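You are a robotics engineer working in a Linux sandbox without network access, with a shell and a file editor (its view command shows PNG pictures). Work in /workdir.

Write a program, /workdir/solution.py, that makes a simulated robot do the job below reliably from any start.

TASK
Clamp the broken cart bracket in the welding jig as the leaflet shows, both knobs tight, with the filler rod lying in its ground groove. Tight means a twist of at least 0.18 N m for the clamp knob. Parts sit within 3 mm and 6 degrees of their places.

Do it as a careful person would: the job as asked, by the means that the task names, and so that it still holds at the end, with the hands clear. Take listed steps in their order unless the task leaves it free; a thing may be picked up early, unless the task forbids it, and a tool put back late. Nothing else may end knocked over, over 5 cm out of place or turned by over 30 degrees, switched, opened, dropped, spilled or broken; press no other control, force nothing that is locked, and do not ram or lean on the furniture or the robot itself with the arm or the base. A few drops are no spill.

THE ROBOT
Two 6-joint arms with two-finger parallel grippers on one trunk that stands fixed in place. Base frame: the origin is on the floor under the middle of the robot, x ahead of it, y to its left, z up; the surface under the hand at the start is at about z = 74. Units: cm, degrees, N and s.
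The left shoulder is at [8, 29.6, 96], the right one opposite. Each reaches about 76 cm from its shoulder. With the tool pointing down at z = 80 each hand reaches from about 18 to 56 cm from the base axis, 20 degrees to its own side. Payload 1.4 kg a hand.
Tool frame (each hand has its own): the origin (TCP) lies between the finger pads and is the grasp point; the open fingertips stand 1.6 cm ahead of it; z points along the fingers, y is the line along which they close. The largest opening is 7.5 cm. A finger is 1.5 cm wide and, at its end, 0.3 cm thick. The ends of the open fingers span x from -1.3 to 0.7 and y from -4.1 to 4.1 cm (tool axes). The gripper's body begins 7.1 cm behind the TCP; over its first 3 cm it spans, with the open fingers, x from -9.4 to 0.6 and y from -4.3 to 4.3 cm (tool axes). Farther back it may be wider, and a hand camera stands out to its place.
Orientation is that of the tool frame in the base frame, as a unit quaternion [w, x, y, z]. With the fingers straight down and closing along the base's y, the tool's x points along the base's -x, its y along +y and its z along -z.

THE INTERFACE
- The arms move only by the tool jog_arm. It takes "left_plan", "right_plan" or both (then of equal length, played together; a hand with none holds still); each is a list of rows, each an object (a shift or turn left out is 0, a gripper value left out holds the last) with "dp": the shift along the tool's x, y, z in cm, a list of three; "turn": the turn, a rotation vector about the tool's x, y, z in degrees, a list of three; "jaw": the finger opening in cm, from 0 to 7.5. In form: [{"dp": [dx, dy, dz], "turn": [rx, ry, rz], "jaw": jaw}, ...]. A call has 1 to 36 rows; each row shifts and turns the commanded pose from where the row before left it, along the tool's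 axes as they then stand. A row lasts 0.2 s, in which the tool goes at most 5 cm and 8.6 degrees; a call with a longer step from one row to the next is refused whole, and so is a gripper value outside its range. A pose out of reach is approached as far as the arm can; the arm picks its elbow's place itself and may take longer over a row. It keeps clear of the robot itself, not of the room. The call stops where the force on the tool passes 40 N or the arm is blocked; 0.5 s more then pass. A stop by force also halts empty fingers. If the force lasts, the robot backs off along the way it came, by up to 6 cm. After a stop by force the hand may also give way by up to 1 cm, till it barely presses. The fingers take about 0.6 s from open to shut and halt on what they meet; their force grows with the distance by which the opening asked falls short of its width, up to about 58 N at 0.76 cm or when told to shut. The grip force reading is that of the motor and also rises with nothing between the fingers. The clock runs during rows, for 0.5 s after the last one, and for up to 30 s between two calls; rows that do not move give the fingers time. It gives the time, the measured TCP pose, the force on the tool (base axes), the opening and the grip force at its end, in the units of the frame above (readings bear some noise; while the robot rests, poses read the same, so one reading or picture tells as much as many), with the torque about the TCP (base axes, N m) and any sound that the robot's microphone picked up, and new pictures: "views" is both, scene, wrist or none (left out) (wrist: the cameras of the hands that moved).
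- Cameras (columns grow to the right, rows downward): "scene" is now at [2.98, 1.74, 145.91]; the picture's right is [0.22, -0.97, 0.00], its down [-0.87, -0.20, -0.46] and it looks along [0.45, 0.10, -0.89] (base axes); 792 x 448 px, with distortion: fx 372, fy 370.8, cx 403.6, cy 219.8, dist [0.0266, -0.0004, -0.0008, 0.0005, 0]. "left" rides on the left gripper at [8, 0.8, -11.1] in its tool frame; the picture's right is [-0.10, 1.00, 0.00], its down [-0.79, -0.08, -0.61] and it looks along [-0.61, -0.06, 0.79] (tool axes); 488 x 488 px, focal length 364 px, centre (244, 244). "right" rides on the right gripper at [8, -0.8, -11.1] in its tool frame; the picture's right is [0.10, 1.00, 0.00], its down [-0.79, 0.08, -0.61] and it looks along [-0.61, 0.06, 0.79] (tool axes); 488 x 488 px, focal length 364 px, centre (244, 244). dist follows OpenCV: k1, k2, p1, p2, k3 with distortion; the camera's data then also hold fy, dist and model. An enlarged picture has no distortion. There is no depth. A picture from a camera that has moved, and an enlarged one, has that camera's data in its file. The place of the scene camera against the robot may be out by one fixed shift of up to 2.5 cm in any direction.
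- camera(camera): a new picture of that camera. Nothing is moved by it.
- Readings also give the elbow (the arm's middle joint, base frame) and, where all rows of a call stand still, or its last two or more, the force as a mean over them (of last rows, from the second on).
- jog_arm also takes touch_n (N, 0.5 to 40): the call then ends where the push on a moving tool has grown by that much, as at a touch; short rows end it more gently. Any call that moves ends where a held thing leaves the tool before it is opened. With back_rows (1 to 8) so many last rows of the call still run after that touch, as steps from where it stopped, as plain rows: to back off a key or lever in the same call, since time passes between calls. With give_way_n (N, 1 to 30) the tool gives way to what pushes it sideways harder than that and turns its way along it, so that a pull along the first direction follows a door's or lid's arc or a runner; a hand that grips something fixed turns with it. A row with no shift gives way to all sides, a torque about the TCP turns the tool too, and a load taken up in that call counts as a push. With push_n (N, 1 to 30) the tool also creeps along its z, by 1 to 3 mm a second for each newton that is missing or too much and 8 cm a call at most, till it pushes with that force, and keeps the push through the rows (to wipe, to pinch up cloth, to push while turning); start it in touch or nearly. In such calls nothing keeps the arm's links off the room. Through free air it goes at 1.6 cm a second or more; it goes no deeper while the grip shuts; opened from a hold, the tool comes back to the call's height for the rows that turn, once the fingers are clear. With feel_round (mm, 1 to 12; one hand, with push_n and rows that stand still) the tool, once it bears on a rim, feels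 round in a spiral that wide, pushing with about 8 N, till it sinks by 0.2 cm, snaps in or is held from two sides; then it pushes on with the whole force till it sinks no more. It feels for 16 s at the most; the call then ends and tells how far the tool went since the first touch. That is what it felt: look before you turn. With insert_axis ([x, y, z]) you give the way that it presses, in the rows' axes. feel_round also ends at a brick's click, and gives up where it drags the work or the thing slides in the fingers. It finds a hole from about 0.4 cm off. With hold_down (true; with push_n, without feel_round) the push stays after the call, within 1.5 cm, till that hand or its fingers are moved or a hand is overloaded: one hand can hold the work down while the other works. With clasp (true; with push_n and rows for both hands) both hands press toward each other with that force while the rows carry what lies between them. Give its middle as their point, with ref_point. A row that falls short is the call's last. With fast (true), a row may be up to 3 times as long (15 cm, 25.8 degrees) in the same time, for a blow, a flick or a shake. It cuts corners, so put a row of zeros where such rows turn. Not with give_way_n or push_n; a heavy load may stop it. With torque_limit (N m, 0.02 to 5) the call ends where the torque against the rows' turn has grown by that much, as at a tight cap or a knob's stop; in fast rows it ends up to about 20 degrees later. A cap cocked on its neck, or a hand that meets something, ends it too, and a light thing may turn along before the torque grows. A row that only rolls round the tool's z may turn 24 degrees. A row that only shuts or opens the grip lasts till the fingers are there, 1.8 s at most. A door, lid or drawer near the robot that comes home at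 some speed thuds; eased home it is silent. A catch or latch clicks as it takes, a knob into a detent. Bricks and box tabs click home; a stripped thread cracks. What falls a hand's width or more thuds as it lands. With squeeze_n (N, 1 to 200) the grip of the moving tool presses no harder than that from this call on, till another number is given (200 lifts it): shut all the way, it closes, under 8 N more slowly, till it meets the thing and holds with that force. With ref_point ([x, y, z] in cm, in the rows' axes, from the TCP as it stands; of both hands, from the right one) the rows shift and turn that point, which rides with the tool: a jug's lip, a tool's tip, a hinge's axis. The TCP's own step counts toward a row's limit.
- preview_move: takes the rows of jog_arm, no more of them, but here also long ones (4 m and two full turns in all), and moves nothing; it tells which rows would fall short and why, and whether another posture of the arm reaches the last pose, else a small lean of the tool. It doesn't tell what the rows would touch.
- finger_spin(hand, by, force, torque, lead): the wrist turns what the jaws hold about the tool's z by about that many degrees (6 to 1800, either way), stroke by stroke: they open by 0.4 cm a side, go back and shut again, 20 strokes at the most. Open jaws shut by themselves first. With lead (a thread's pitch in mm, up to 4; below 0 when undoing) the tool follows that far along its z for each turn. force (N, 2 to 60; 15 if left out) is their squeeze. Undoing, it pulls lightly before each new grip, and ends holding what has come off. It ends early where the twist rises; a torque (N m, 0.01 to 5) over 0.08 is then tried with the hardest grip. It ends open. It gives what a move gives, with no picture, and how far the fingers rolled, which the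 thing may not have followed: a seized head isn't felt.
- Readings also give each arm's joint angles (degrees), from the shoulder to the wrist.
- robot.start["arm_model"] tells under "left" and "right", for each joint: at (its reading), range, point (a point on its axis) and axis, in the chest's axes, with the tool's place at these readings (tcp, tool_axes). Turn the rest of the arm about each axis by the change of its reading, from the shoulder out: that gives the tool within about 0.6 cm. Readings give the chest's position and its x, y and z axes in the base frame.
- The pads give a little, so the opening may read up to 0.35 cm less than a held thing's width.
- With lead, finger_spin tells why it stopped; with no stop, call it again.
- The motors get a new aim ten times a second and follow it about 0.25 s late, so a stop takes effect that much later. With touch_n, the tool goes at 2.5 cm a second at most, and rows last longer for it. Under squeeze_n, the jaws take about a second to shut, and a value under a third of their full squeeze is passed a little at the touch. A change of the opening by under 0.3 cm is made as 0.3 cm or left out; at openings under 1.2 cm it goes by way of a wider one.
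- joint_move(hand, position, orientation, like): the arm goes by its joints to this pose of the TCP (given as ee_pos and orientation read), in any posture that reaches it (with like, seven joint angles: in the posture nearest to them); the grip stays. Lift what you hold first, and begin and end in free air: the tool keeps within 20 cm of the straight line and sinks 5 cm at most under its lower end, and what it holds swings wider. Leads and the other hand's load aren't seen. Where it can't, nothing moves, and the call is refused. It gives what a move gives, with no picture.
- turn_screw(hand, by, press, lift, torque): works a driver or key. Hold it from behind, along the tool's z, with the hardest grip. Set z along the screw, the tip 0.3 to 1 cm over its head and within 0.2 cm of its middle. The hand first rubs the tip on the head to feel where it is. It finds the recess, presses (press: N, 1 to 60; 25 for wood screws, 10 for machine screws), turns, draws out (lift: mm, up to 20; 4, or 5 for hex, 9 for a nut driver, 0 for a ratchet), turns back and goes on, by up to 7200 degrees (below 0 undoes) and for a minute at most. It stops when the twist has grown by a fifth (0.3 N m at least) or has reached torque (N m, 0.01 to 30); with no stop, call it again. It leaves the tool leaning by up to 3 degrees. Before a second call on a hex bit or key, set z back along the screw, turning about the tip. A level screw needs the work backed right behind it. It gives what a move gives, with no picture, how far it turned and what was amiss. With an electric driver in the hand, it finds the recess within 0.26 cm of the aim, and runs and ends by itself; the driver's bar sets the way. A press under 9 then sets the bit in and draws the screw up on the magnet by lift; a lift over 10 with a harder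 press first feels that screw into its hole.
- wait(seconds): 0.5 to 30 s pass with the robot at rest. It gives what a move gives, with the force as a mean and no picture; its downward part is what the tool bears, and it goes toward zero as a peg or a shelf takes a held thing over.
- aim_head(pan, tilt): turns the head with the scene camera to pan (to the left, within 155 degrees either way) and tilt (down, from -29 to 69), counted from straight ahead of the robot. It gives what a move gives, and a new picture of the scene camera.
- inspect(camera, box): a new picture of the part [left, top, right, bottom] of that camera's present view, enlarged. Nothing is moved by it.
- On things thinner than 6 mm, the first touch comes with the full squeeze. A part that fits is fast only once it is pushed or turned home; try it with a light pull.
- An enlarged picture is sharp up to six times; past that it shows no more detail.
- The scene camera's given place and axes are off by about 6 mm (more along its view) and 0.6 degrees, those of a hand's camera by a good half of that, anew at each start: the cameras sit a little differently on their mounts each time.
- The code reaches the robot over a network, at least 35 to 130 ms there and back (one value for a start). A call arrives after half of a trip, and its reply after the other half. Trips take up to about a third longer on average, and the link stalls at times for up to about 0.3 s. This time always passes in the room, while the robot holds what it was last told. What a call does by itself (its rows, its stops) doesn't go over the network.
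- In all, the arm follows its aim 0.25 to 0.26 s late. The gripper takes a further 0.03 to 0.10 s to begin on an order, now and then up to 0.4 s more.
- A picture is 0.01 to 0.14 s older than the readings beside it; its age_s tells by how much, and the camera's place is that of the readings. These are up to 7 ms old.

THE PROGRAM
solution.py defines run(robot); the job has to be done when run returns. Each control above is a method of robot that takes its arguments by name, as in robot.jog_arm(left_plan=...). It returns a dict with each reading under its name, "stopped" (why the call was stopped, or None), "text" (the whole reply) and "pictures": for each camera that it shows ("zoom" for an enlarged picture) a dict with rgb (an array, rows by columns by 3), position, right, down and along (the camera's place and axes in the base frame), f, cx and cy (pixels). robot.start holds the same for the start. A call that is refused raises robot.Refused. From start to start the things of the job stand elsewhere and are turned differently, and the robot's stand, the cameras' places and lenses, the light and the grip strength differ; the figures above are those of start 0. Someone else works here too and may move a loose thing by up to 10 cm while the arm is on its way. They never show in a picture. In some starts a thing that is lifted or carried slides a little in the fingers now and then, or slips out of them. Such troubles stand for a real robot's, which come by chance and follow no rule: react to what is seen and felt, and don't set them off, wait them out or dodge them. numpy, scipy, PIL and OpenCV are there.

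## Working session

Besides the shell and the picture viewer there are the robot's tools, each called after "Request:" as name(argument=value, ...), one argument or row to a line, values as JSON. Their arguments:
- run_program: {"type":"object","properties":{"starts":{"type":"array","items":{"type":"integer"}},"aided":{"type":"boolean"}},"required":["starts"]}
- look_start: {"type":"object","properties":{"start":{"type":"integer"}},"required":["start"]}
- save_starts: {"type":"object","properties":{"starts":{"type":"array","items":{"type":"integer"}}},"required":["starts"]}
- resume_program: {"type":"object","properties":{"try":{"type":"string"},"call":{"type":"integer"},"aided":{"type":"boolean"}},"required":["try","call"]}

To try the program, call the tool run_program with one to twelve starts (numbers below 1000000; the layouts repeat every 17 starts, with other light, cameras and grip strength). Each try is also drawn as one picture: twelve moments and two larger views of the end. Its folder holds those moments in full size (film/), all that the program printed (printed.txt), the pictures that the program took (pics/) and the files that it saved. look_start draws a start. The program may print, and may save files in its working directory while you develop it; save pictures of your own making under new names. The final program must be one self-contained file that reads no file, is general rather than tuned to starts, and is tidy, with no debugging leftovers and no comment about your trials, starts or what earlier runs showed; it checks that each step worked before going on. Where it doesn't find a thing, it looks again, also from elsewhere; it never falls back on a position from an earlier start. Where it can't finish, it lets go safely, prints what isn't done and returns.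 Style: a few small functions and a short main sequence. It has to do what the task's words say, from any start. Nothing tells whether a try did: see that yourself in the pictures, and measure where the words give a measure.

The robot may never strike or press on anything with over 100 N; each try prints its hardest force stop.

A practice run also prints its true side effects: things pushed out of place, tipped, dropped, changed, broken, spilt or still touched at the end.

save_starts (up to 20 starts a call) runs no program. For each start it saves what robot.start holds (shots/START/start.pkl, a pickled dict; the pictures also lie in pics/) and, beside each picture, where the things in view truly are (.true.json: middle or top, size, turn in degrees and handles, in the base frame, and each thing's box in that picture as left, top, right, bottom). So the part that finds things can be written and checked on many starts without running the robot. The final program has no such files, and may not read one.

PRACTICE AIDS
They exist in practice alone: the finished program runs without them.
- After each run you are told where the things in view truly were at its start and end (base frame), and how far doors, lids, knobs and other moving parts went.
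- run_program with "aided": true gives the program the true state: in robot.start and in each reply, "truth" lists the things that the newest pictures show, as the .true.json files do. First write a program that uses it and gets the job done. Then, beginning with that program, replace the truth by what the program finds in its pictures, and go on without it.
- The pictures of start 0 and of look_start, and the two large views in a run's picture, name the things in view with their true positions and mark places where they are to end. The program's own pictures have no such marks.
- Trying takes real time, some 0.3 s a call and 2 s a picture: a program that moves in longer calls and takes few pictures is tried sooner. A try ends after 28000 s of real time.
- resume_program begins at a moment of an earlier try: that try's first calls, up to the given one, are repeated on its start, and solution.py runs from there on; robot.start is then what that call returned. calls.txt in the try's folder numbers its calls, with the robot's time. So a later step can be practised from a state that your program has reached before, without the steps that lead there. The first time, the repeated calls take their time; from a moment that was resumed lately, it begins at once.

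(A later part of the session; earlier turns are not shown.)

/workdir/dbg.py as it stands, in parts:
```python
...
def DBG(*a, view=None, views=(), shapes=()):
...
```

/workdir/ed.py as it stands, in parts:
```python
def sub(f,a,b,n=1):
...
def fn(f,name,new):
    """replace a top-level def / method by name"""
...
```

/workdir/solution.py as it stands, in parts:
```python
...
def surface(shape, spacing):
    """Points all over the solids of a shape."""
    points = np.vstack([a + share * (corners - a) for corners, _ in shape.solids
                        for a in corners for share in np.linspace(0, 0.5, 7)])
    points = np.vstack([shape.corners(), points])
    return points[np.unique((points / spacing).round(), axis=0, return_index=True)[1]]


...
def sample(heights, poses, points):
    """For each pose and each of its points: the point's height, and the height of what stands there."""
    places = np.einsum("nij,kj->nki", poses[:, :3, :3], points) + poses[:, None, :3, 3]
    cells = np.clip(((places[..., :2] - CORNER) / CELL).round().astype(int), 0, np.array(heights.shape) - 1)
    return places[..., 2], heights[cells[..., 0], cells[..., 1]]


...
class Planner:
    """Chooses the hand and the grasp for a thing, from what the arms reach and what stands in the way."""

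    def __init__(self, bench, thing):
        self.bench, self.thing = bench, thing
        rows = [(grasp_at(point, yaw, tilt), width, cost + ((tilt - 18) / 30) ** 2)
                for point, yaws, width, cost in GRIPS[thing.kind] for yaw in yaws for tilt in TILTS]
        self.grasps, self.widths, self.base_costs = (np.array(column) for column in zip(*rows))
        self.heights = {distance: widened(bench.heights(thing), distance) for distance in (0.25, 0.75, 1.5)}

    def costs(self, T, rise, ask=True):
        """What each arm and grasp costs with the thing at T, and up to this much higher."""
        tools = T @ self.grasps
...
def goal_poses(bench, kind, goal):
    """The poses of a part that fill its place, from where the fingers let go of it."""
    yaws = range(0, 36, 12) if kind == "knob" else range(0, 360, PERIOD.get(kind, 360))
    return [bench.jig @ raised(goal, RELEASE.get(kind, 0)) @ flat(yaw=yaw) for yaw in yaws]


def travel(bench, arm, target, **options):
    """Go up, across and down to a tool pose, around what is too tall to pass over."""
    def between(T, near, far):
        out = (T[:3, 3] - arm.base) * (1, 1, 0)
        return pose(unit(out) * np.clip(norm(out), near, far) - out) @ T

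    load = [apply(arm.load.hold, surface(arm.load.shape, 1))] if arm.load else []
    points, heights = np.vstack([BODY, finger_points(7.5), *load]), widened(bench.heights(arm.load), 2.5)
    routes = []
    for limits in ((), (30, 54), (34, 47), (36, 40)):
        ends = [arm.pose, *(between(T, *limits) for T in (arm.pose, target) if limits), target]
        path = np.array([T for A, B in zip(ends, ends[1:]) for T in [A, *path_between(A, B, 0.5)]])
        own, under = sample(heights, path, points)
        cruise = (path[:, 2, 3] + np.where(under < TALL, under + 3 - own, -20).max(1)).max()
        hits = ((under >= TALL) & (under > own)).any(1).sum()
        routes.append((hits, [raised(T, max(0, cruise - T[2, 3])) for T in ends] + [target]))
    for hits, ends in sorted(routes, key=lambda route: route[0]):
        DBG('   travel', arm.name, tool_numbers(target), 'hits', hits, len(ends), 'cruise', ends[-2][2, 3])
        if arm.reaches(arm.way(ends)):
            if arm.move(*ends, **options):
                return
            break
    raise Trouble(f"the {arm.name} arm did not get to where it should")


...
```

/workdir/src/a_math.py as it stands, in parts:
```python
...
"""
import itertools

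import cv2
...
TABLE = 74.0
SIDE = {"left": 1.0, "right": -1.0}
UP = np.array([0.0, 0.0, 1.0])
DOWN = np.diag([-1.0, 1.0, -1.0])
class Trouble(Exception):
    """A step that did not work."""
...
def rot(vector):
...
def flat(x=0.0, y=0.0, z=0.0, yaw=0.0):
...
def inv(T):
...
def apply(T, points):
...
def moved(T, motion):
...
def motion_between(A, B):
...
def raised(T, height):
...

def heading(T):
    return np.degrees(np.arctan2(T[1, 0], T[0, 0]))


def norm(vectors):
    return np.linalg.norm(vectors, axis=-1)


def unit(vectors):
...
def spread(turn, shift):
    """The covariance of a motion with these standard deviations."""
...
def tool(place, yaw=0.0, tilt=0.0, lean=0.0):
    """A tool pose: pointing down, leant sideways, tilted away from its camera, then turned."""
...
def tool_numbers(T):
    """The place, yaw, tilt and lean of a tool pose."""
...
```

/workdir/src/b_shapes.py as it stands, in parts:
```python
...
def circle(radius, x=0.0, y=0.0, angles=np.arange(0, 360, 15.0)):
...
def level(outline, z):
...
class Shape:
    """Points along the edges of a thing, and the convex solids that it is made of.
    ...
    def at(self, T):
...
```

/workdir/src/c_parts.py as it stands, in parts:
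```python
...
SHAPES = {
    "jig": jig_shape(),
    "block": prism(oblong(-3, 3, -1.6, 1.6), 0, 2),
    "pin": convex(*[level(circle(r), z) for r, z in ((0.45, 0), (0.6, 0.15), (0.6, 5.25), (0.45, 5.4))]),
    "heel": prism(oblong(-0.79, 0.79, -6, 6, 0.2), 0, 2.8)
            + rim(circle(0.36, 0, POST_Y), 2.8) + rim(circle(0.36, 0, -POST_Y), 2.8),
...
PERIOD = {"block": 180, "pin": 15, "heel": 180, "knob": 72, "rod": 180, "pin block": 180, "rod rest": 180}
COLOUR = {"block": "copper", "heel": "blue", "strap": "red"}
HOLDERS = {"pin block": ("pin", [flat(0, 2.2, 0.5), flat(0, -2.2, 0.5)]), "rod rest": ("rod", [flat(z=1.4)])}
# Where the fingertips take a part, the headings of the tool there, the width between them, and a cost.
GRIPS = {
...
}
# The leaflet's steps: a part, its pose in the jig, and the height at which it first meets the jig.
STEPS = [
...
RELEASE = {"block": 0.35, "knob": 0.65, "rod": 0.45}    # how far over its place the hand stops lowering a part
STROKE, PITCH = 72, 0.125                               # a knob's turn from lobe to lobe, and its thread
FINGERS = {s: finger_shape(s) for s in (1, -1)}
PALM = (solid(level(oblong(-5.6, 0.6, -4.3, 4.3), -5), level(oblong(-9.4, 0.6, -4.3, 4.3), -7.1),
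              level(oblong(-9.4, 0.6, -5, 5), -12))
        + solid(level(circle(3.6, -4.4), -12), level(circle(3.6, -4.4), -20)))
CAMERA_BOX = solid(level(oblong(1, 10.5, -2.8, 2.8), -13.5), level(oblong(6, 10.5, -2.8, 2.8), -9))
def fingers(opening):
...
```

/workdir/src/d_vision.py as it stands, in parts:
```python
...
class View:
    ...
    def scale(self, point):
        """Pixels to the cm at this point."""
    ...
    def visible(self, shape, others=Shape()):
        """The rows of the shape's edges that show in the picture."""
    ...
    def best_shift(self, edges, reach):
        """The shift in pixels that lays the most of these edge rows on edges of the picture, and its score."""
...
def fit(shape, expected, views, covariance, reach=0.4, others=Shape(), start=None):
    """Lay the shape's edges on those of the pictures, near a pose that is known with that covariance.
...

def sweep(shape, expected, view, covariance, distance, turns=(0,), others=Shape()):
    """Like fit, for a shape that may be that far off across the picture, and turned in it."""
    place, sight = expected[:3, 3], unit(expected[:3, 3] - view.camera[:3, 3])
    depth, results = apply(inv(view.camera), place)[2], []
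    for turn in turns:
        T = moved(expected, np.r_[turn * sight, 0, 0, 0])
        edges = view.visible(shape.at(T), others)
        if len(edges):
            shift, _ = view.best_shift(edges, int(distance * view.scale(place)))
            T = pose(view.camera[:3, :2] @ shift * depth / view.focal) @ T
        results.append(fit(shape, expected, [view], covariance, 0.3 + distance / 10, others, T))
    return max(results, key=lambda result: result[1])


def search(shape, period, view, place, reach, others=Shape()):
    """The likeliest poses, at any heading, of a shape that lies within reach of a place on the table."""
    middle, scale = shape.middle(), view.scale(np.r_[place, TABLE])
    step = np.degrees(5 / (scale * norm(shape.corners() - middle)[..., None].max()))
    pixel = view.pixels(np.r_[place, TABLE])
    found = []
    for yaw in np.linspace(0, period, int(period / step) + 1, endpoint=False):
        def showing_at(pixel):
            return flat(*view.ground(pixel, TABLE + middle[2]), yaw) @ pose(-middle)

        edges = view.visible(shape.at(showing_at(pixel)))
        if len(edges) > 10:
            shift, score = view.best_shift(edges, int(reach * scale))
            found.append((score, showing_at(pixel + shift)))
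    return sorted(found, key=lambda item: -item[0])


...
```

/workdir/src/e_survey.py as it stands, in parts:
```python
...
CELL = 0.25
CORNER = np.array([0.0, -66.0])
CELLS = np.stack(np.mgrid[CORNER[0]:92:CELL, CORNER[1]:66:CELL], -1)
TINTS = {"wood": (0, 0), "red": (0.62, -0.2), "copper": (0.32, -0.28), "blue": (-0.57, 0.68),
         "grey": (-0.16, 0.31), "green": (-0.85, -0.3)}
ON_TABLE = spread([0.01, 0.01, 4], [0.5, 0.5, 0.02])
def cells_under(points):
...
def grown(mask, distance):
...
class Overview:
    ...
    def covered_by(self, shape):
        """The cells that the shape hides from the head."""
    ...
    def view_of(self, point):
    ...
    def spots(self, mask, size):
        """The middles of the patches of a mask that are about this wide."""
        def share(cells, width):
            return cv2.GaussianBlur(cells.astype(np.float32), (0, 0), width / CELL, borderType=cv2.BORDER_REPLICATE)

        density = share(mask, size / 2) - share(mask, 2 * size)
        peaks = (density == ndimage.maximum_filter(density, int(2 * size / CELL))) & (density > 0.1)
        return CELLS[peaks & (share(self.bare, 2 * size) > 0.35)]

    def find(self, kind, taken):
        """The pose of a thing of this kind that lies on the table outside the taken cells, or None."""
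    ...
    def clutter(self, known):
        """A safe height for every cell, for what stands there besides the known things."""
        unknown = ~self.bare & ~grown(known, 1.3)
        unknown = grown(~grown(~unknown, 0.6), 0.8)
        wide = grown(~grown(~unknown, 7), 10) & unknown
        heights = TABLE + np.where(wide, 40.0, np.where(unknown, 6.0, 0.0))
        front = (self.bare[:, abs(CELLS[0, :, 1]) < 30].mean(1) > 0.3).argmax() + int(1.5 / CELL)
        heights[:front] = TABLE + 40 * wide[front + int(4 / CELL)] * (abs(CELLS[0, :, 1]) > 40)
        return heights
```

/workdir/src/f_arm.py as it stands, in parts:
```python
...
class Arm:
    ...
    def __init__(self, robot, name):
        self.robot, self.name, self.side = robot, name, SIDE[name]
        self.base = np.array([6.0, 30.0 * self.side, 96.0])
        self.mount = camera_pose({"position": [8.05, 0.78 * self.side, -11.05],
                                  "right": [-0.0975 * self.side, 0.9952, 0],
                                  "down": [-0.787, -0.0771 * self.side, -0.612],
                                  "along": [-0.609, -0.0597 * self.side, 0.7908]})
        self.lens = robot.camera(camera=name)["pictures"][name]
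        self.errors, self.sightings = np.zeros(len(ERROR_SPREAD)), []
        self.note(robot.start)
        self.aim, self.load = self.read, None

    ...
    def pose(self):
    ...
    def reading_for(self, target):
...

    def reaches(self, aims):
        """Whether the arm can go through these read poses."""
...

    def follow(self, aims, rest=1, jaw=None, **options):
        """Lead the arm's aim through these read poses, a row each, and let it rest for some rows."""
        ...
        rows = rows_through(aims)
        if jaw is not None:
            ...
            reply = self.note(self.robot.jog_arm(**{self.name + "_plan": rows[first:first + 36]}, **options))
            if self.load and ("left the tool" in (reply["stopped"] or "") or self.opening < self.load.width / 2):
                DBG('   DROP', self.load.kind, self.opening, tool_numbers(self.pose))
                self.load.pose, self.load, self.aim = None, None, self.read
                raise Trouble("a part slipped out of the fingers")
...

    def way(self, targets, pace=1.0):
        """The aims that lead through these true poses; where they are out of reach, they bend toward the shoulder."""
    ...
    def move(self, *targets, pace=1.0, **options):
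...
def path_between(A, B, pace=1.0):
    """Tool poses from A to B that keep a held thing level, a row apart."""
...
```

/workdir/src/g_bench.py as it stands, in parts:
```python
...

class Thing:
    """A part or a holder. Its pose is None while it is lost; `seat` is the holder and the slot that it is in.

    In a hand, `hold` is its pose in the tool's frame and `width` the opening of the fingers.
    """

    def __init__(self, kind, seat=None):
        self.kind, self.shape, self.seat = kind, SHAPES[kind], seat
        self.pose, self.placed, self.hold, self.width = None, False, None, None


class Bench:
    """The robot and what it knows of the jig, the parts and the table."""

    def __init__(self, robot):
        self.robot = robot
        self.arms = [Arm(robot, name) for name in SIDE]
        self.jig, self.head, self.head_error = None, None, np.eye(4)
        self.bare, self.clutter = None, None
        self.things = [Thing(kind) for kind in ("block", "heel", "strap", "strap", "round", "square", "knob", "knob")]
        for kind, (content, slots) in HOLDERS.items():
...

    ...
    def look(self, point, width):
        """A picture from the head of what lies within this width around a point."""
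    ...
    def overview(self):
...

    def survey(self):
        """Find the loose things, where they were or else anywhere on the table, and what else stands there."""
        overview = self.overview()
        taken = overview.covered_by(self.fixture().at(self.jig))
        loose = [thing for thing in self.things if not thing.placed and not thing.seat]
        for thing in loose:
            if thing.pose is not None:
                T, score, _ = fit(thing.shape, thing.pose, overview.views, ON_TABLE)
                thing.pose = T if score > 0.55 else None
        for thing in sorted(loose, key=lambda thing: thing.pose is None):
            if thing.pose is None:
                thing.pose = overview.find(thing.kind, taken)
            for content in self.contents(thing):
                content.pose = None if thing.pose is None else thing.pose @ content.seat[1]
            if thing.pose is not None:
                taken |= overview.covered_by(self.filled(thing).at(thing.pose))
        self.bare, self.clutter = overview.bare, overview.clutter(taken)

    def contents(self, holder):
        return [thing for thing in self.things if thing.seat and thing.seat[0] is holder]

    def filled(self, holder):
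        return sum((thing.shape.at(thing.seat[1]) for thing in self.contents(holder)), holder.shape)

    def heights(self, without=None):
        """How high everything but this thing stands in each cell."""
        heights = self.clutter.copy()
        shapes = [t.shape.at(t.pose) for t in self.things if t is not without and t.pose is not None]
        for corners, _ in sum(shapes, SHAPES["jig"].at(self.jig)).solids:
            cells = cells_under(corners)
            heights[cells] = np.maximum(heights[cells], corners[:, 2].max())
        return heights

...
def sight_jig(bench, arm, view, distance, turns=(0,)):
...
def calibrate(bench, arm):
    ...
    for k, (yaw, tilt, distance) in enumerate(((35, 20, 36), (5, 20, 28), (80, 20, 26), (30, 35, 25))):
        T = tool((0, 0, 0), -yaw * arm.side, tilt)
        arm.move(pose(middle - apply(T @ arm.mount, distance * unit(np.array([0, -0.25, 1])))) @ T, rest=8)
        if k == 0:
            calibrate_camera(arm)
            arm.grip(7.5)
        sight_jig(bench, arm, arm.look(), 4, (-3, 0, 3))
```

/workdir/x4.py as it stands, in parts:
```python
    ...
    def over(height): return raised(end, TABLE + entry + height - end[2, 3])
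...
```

```bash
cd /workdir && python3 - <<'EOF'
from ed import *
import re
# ---- math
sub('a','import itertools\n','import collections\nimport functools\nimport itertools\n')
sub('a','UP = np.array([0.0, 0.0, 1.0])','X, Y, UP = np.eye(3)')
sub('a','''def norm(vectors):''','''def bearing(vector):
    return np.degrees(np.arctan2(vector[1], vector[0]))


def righting(direction):
    """The smallest turn that brings a direction upward."""
    return unit(np.cross(direction, UP) + 1e-7 * X) * np.degrees(np.arccos(np.clip(unit(direction)[2], -1, 1)))


def norm(vectors):''')
fn('a','heading','''def heading(T):
    return bearing(T[:, 0])''')
# ---- parts
s=open('src/c_parts.py').read()
a=s.index('# Where the fingertips take a part'); b=s.index("# The leaflet's steps")
s=s[:a]+'''# Where the fingers take a part, the line along which they close, and a price. Dear grips only move it about.
DEAR = 2
SHANK_GRIPS = [((0, -5, 1.15), X, 1.3), ((0, -7.4, 1.15), X, 1.8), ((0, -2.5, 1), UP, DEAR)]
GRIPS = {
    "block": [((0, 0, 1.85), Y, 0), ((0, 0, 1.85), X, 1.5), ((0, 0, 1), X, DEAR),
              ((-1.5, 0, 1), Y, DEAR), ((-1.5, 0, 1), UP, DEAR)],
    "pin": [((0, 0, 3.95), axis, 0) for axis in level(circle(1)[:12], 0)] + [((0, 0, z), Y, DEAR) for z in (1.2, 2.6)],
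    "heel": [((0, y, 1.95), X, abs(y) / 3) for y in (0, -2, 2, -4.5, 4.5)] + [((0, y, 1.4), UP, DEAR) for y in (-4, 0, 4)],
    "round": [((0, 0, 1.15), rot(yaw * UP) @ X, abs(yaw) / 30) for yaw in (0, -15, 15, -30, 30)] + SHANK_GRIPS,
    "square": [((0, -0.8, 1.15), X, 0), ((0, 1, 1.15), X, 0.7)] + SHANK_GRIPS,
    "strap": [((x, 0, 0.95), Y, abs(x) / 3) for x in (0, -1.8, 1.5, -3.2, 2.6)] + [((-2.5, 0, 0.5), UP, DEAR)],
    "knob": [((0, 0, 1.75), rot(yaw * UP) @ X, 0) for yaw in range(0, 180, 36)] + [((0, 0, 1.65), Y, DEAR)],
    "rod": [((x, 0, 0.25), Y, DEAR * (x != 0)) for x in (0, -1.2, 1.2, -2.6, 2.6)],
}
# The directions in a part that may point upward when it has fallen over.
FALLEN = {"block": [Y, -X], "pin": [X], "heel": [X, Y], "strap": [Y, -X], "knob": [-UP, X, 0.874 * X + 0.486 * UP],
          "round": [-UP, Y, 0.1 * Y + X, 0.1 * Y - X], "square": [-UP, Y, 0.13 * Y + X, 0.13 * Y - X]}
'''+s[b:]
s+='''

def rests(kind):
    """The poses in which a thing lies on the ground around the origin, the upright one first."""
    for up in [UP] + FALLEN.get(kind, []):
        T = pose(R=rot(righting(up)))
        shape = SHAPES[kind].at(T)
        yield pose(-np.r_[shape.middle()[:2], shape.corners()[:, 2].min()]) @ T


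def levelled(kind, T):
    """A thing's pose turned about its middle to the nearest way in which it can lie."""
    up = max((T[:3, :3] @ rest[2, :3] for rest in rests(kind)), key=lambda up: up[2])
    middle = apply(T, SHAPES[kind].middle())
    return pose(middle, rot(righting(up))) @ pose(-middle) @ T
'''
open('src/c_parts.py','w').write(s)
# ---- vision
fn('d','sweep','''def sweep(shape, expected, view, covariance, distance, turns=(0,), others=Shape()):
    """Like fit, for a shape that may be that far off across the picture, and turned in it."""
    place, sight = expected[:3, 3], unit(expected[:3, 3] - view.camera[:3, 3])
    depth, starts = apply(inv(view.camera), place)[2], [expected]
    for turn in turns:
        T = moved(expected, np.r_[turn * sight, 0, 0, 0])
        edges = view.visible(shape.at(T), others)
        if len(edges):
            shift, _ = view.best_shift(edges, int(distance * view.scale(place)))
            starts.append(pose(view.camera[:3, :2] @ shift * depth / view.focal) @ T)
    fits = [fit(shape, expected, [view], covariance, 0.3 + distance / 10, others, T) for T in starts]
    return max(fits, key=lambda result: result[1])


def fuse(shape, expected, views, covariance, distance, others=Shape(), slack=0.05):
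    """Like sweep for several pictures, whose cameras may each be off by the slack. Gives the pose and its score."""
    T, opinions = expected, {}
    for view in views + views:
        if view in opinions:
            seen, score, information = fit(shape, T, [view], spread(2, 0.2), 0.25, others)
        else:
            seen, score, information = sweep(shape, T, view, covariance, distance, others=others)
        sight = np.r_[0, 0, 0, seen[:3, 3] - view.camera[:3, 3]] / 200
        doubt = np.linalg.inv(information / 6 + 1e-3 * np.eye(6)) + spread(0.3, slack) + np.outer(sight, sight)
        opinions[view] = seen, np.linalg.inv(doubt), score
        weighed = [(expected, np.linalg.inv(covariance), 0), *opinions.values()]
        pull = sum(weight @ motion_between(T, seen) for seen, weight, _ in weighed)
        T = moved(T, np.linalg.solve(sum(weight for _, weight, _ in weighed), pull))
    return T, np.mean([score for _, _, score in opinions.values()])''')
sub('d','def search(shape, period, view, place, reach, others=Shape()):','def search(shape, period, view, place, reach):')
# ---- survey
sub('e','''        return CELLS[peaks & (share(self.bare, 2 * size) > 0.35)]''','''        return CELLS[peaks & (share(self.bare, 2 * size) > 0.35) & NEAR]''')
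sub('e','''TINTS = {''','''NEAR = norm(abs(CELLS) - (6, 30)) < 80    # the cells that an arm may get to
TINTS = {''')
fn('e','find','''    def find(self, kind, shape, taken):
        """The pose of a thing that stands upright on the table outside the taken cells, or None."""
        colour = ~self.bare if kind in HOLDERS else self.masks[COLOUR.get(kind, "grey")]
        best = (0.55, None)
        for spot in self.spots(colour & ~grown(taken, 0.4), 2):
            view = self.view_of(np.r_[spot, TABLE])
            for _, T in search(shape, PERIOD.get(kind, 360), view, spot, 3.2)[:2]:
                T, score, _ = fit(shape, T, self.views, ON_TABLE)
                cells = self.covered_by(shape.at(T))
                if score > best[0] and taken[cells].mean() < 0.3 and colour[cells].mean() > 0.4:
                    best = (score, T)
        DBG('   found', kind, best[0], None if best[1] is None else (best[1][:2, 3], round(heading(best[1]))))
        return best[1]''')
# ---- arm
sub('f','''        self.mount = camera_pose''','''        self.home = tool((22, 32 * self.side, 107), -25 * self.side, 36)
        self.mount = camera_pose''')
sub('f','''or self.opening < self.load.width / 2):''','''or self.opening < 0.2):''')
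sub('f','''                self.load.pose, self.load, self.aim = None, None, self.read''','''                self.load.pose, self.load, self.aim = self.pose @ self.load.hold, None, self.read''')
sub('f','''    def reaches(self, aims):''','''    def viewpoint(self, point, yaw, tilt, distance):
        """The tool pose from which the hand's camera sees a point clear of the fingers."""
        T = tool((0, 0, 0), yaw, tilt)
        return pose(point - apply(T @ self.mount, distance * unit(UP - Y / 4))) @ T

    def reaches(self, aims):''')
# ---- bench
s=open('src/g_bench.py').read()
a=s.index('class Thing'); b=s.index('class Bench')
s=s[:a]+'''class Thing:
    """A part or a holder. `pose` is where it was last, and `seen` whether it is known to be there now.

    `seat` is the holder and the slot that it is in, `hold` its pose in the frame of the tool that
    has it, and `failed` the arms and grasps with which moving it has gone wrong.
    """

    def __init__(self, kind, seat=None):
        self.kind, self.shape, self.seat = kind, SHAPES[kind], seat
        self.pose, self.seen, self.placed = None, False, False
        self.hold, self.failed = None, []

    def astray(self):
        """Whether it may have fallen or rolled, so that only a close look tells how it lies."""
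        if self.pose is None or self.seat or self.placed:
            return False
        return self.kind in ("pin", "rod") or self.pose[2, 2] < 0.99 or self.pose[2, 3] > TABLE + 0.3


'''+s[b:]
open('src/g_bench.py','w').write(s)
fn('g','park','')
sub('g','''        self.bare, self.clutter = None, None''','''        self.table, self.clutter, self.once_bare = None, None, False''')
fn('g','survey','''    def survey(self):
        """Find the loose things, where they were or else anywhere on the table."""
        self.table = self.overview()
        self.once_bare |= self.table.bare
        loose = [thing for thing in self.things if not thing.placed and not thing.seat]
        for thing in loose:
            thing.seen = False
            if thing.pose is not None and not thing.astray():
                T, score, _ = fit(self.filled(thing), thing.pose, self.table.views, ON_TABLE)
                self.record(thing, T if score > 0.55 else None)
        for thing in loose:
            if not thing.seen and not thing.astray():
                self.record(thing, self.table.find(thing.kind, self.filled(thing), self.taken()))
        self.clutter = self.table.clutter(self.taken())

    def record(self, thing, T):
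        """Note that a thing, with what is in it, was seen at a pose, or not seen."""
        for each, slot in [(thing, np.eye(4))] + [(content, content.seat[1]) for content in self.contents(thing)]:
            each.seen = T is not None
            each.pose = T @ slot if each.seen else each.pose

    def scene(self, without=None):
        """The shape of the jig and of all things that are seen."""
        return sum((t.shape.at(t.pose) for t in self.things if t.seen and t is not without), SHAPES["jig"].at(self.jig))

    def taken(self):
        return self.table.covered_by(self.scene())''')
sub('g','''            thing.seen = False
''','''            self.record(thing, None)
''')
fn('g','heights','''    def heights(self, without=None):
        """How high everything but this thing stands in each cell."""
        heights = self.clutter.copy()
        for corners, _ in self.scene(without).solids:
            cells = cells_under(corners)
            heights[cells] = np.maximum(heights[cells], corners[:, 2].max())
        return heights''')
sub('g','''        T = tool((0, 0, 0), -yaw * arm.side, tilt)
        arm.move(pose(middle - apply(T @ arm.mount, distance * unit(np.array([0, -0.25, 1])))) @ T, rest=8)
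''','''        arm.move(arm.viewpoint(middle, -yaw * arm.side, tilt, distance), rest=8)
''')
sub('g','''        sight_jig(bench, arm, arm.look(), 4, (-3, 0, 3))''','''        sight_jig(bench, arm, arm.look(), 4, (-3, 0, 3))
    arm.move(arm.home, rest=4)''')
sub('e','''        heights[:front] = TABLE + 40 * wide[front + int(4 / CELL)] * (abs(CELLS[0, :, 1]) > 40)
''','''        heights[:front] = TABLE + 40 * wide[front + int(4 / CELL)] * (abs(CELLS[0, :, 1]) > 40)
''')
EOF
cat > src/h_plan.py <<'EOF'
# ---------------------------------------------------------------- planning

TALL = TABLE + 20
PINCH = np.array([-0.15, 0, 1.1])
# The hand comes to `start` in the thing's frame, where the thing spans that much, and holds it with `grasp`.
Move = collections.namedtuple("Move", "cost thing arm start span opening grasp width end final", defaults=[None] * 9)


def surface(shape, spacing):
    """Points all over the solids of a shape."""
    points = np.vstack([a + share * (corners - a) for corners, _ in shape.solids
                        for a in corners for share in np.linspace(0, 0.5, 7)])
    points = np.vstack([shape.corners(), points])
    return points[np.unique((points / spacing).round(), axis=0, return_index=True)[1]]


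def widened(heights, distance):
    size = 2 * round(distance / CELL) + 1
    return cv2.dilate(heights, cv2.getStructuringElement(cv2.MORPH_ELLIPSE, (size, size)))


def sample(heights, poses, points):
    """For each pose and each of its points: the point's height, and the height of what stands there."""
    places = poses[:, :3, :3] @ points.T + poses[:, :3, 3:]
    cells = [np.clip(((places[:, k] - CORNER[k]) / CELL + 0.5).astype(int), 0, heights.shape[k] - 1) for k in (0, 1)]
    return places[:, 2], heights[cells[0], cells[1]]


def room(heights, poses, points):
    return np.subtract(*sample(heights, poses, points)).min(1)


def shifted(poses, shifts):
    poses = poses.copy()
    poses[:, :3, 3] += shifts
    return poses


BODY = surface(PALM + CAMERA_BOX, 3)
TIPS = {s: surface(finger, 0.7) for s, finger in FINGERS.items()}


def finger_room(heights, tools, openings):
    return np.minimum(*(room(heights, shifted(tools, s * np.c_[openings] / 2 * tools[:, :3, 1]), tips)
                        for s, tips in TIPS.items()))


def centred(tools, shape):
    """Tool poses shifted to the middle of what lies between their fingers, and its width; inf if the palm hits."""
    x, y, z = ((shape.edges[::2, :3] - tools[:, None, :3, 3]) @ tools[:, :3, :3]).T
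    between = (z < 1.7) & (x < 0.7) & (x > 0.728 * z - 2)
    low, high = np.where(between, y, 9).min(0), np.where(between, y, -9).max(0)
    hit = ((z < -4.5) & (x < 1.2) | (z < -8.5)).any(0) | (high < low)
    return shifted(tools, np.c_[low + high] / 2 * tools[:, :3, 1]), np.where(hit, np.inf, high - low)


@functools.cache
def grasps_for(kind, fallen):
    """Tool poses in a part's frame, with their widths and prices, for each way in which it may lie."""
    grasps, prices = [], []
    for rest, (point, axis, price) in itertools.product(list(rests(kind))[:9 if fallen else 1], GRIPS[kind]):
        place, closing = apply(rest, np.array(point)), rest[:3, :3] @ axis
        for side, tilt in itertools.product((-90, 90), range(-40, 51, 5)) if abs(closing[2]) < 0.1 else ():
            T = tool((0, 0, 0), bearing(closing) + side, tilt)
            height = max(place[2] - 0.75, 0.05) - apply(T, FINGERS[1].corners())[:, 2].min()
            grasps.append(inv(rest) @ pose((*(place - apply(T, PINCH))[:2], height)) @ T)
            prices.append(price)
    grasps, widths = centred(np.array(grasps), SHAPES[kind])
    return grasps[widths < 6.5], widths[widths < 6.5], np.array(prices)[widths < 6.5]


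class Planner:
    """Chooses the hand and the grasp for a thing, from what the arms reach and what stands in the way.

    A table of costs has a row for each arm and a column for each grasp.
    """

    def __init__(self, bench, thing):
        self.bench, self.thing, self.points = bench, thing, surface(thing.shape, 0.7)
        self.heights = {distance: widened(bench.heights(thing), distance) for distance in (0.25, 0.75, 1.5)}

    def costs(self, tools, widths, rises):
        """The table for these tool poses, which the hand comes down to from that much higher."""
        table = np.full((2, len(tools)), np.inf)
        rows = np.flatnonzero((tools[:, 2, 2] < -0.17) & (abs(tools[:, 2, 1]) < 0.45) & (widths < 6.5))
        rows = rows[finger_room(self.heights[0.25], tools[rows], widths[rows] + 0.5) > -0.05]
        rows = rows[room(self.heights[0.75], tools[rows], BODY) > 0.4]
        if len(rows):
            tools, above = tools[rows], shifted(tools, np.c_[rises] * UP)[rows]
            spare = np.array([np.minimum(arm.spare(tools), arm.spare(above)) for arm in self.bench.arms])
            table[:, rows] = (np.where(spare > 0.3, 4 * np.exp(-abs(spare) / 1.5), np.inf)
                              + ((np.degrees(np.arcsin(-tools[:, 2, 0])) - 18) / 42) ** 2
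                              + 0.7 * (finger_room(self.heights[0.75], tools, widths[rows] + 0.5) < -0.05)
                              + 1.0 * (room(self.heights[1.5], tools, BODY) < 1.5)
                              + 0.5 * np.maximum(20 - sample(self.heights[1.5], tools, BODY)[0].min() * 0 - 0, 0) * 0
                              + 0.2 * np.maximum(20 - (tools[:, 0, :3] @ BODY.T).min(1) - tools[:, 0, 3], 0))
        return table

    def lying_costs(self, T, tools, widths):
        return self.costs(tools, widths, apply(T, self.points)[:, 2].max() + 4 - tools[:, 2, 3])

    def goal_costs(self, goal, rise):
        turns = (0, -STROKE / 2, -STROKE) if self.thing.kind == "knob" else (0,)
        tables = [self.costs(goal @ flat(yaw=turn) @ self.grasps, self.widths, rise) for turn in turns]
        steep = abs((goal @ self.grasps)[:, 2, 0]) > 0.79
        return np.where((self.prices >= DEAR) | steep, np.inf, np.max(tables, axis=0))

    def spots(self, fallen):
        """Poses on free parts of the table in which the thing could be put down."""
        own = grown(cells_under(apply(self.thing.pose, self.points)), 2.5)
        free = (self.heights[0.25] < TABLE + 0.1) & (self.bench.table.bare | own)
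        distance = cv2.distanceTransform(free.astype(np.uint8), cv2.DIST_L2, 3) * CELL
        good = (distance > 3) & (abs(CELLS - (40, 0)) < (17, 36)).all(-1)
        places = CELLS[good][np.argsort(-distance[good])]
        places = places[np.unique(places // 10, axis=0, return_index=True)[1]]
        spots = np.array([flat(*place, TABLE, yaw) @ rest for rest in list(rests(self.thing.kind))[:9 if fallen else 1]
                          for place in places for yaw in range(0, 360 if fallen else PERIOD.get(self.thing.kind, 360), 30)])
        return spots[sample(distance, spots, self.points)[1].min(1) > 1.5]

    def onward(self, spots, goal_table):
        """For each spot, the table for putting the thing down there and for all the moves that follow."""
        tables = np.array([self.lying_costs(spot, spot @ self.grasps, self.widths) for spot in spots])
        ends = goal_table
        for _ in range(3):
            onward = tables + 2 + (tables + self.prices + ends).min((1, 2), keepdims=True)
            ends = np.minimum(goal_table, onward.min(0))
        return onward

    def starts(self, twist):
        """The tool poses, spans and table for taking the thing with fingers that twist it round as they close."""
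        T = self.thing.pose
        tools = T @ self.grasps
        twisted = flat(yaw=twist) @ tools
        tools, spans = centred(shifted(twisted, ((tools - twisted) @ np.r_[PINCH, 1])[:, :3]), self.thing.shape.at(T))
        table = self.lying_costs(T, tools, spans + 0.5 * bool(twist)) + self.prices + abs(twist) / 10
        if twist:
            table[:, room(self.heights[0.25], tools @ np.linalg.inv(self.grasps), self.points) < -0.3] = np.inf
        for arm, grasp in self.thing.failed:
            table[self.bench.arms.index(arm)] += 2 * (abs(self.grasps - grasp).max((1, 2)) < 0.3)
        return tools, spans, table

    def cheapest(self, twists, ends, tables, final):
        """The best move to one of these ends that the arm confirms it can reach."""
        tools, spans, starts = map(np.array, zip(*map(self.starts, twists)))
        tables = np.array(tables)
        for _ in range(40):
            totals = starts.min(0) + tables.min(0)
            side, k = np.unravel_index(totals.argmin(), totals.shape)
            arm, t, n = self.bench.arms[side], starts[:, side, k].argmin(), tables[:, side, k].argmin()
            if totals[side, k] == np.inf:
                break
            elif not confirmed(arm, tools[t, k]):
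                starts[t, side, k] = np.inf
            elif not confirmed(arm, ends[n] @ self.grasps[k]):
                tables[n, side, k] = np.inf
            else:
                openings = spans[t, k] + np.array([0.7, 1.2, 1.8])
                roomy = finger_room(self.heights[0.25], tools[t, [k] * 3], openings) > -0.05
                return Move(totals[side, k], self.thing, arm, inv(self.thing.pose) @ tools[t, k], spans[t, k],
                            openings[max(roomy.sum() - 1, 0)], self.grasps[k], self.widths[k], ends[n], final)
        return Move(np.inf)

    def plan(self, goals, rise):
        """The next move toward one of the goals: straight there, or to a spot for a new grasp."""
        fallen = self.thing.pose[2, 2] < 0.9
        self.grasps, self.widths, self.prices = grasps_for(self.thing.kind, fallen)
        tables = [self.goal_costs(goal, rise) for goal in goals]
        moves = [self.cheapest([0], goals, tables, True)]
        if moves[0].cost > 4.5:
            spots = self.spots(fallen)
            onward = self.onward(spots, np.min(tables, axis=0))
            moves.append(self.cheapest([0, -15, 15, -30, 30, -45, 45], spots, onward, False))
        return min(moves, key=lambda move: move.cost)


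def confirmed(arm, T):
    """Whether the arm's own check lets it come down to a tool pose, with a little to spare toward the trunk."""
    return arm.reaches([pose((-0.8 * (T[0, 3] < 38), 0, z)) @ arm.reading_for(T) for z in (4, -0.3)])


def goal_poses(bench, kind, goal):
    """The poses of a part that fill its place, from where the fingers let go of it."""
    yaws = range(0, 36, 12) if kind == "knob" else range(0, 360, 360 if kind == "pin" else PERIOD.get(kind, 360))
    return [bench.jig @ raised(goal, RELEASE.get(kind, 0)) @ flat(yaw=yaw) for yaw in yaws]


def travel(bench, arm, target, **options):
    """Go up, across and down to a tool pose, around what is too tall to pass over."""
    def between(T, near, far):
        out = (T[:3, 3] - arm.base) * (1, 1, 0)
        return pose(unit(out) * np.clip(norm(out), near, far) - out) @ T

    load = [apply(arm.load.hold, surface(arm.load.shape, 1))] if arm.load else []
    points = np.vstack([BODY, *(tips + 3.75 * s * Y for s, tips in TIPS.items()), *load])
    heights, routes = widened(bench.heights(arm.load), 2.5), []
    for limits in ((), (30, 54), (34, 47), (36, 40)):
        ends = [arm.pose, *(between(T, *limits) for T in (arm.pose, target) if limits), target]
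        path = np.array([T for A, B in zip(ends, ends[1:]) for T in [A, *path_between(A, B, 0.5)]])
        own, under = sample(heights, path, points)
        cruise = (path[:, 2, 3] + np.where(under < TALL, under + 3 - own, -20).max(1))
        hits = ((under >= TALL) & (under > own)).any(1).sum()
        routes.append((hits, [raised(T, max(0, cruise.max() - T[2, 3])) for T in ends] + [target]))
    for hits, ends in sorted(routes, key=lambda route: route[0]):
        DBG('   travel', arm.name, tool_numbers(target), 'hits', hits, len(ends), 'cruise', ends[-2][2, 3])
        if arm.reaches(arm.way(ends)):
            if arm.move(*ends, **options):
                return
            break
    raise Trouble(f"the {arm.name} arm did not get to where it should")
EOF
sed -i '/min() \* 0 - 0, 0) \* 0/d' src/h_plan.py
```

```text
(no output)
```

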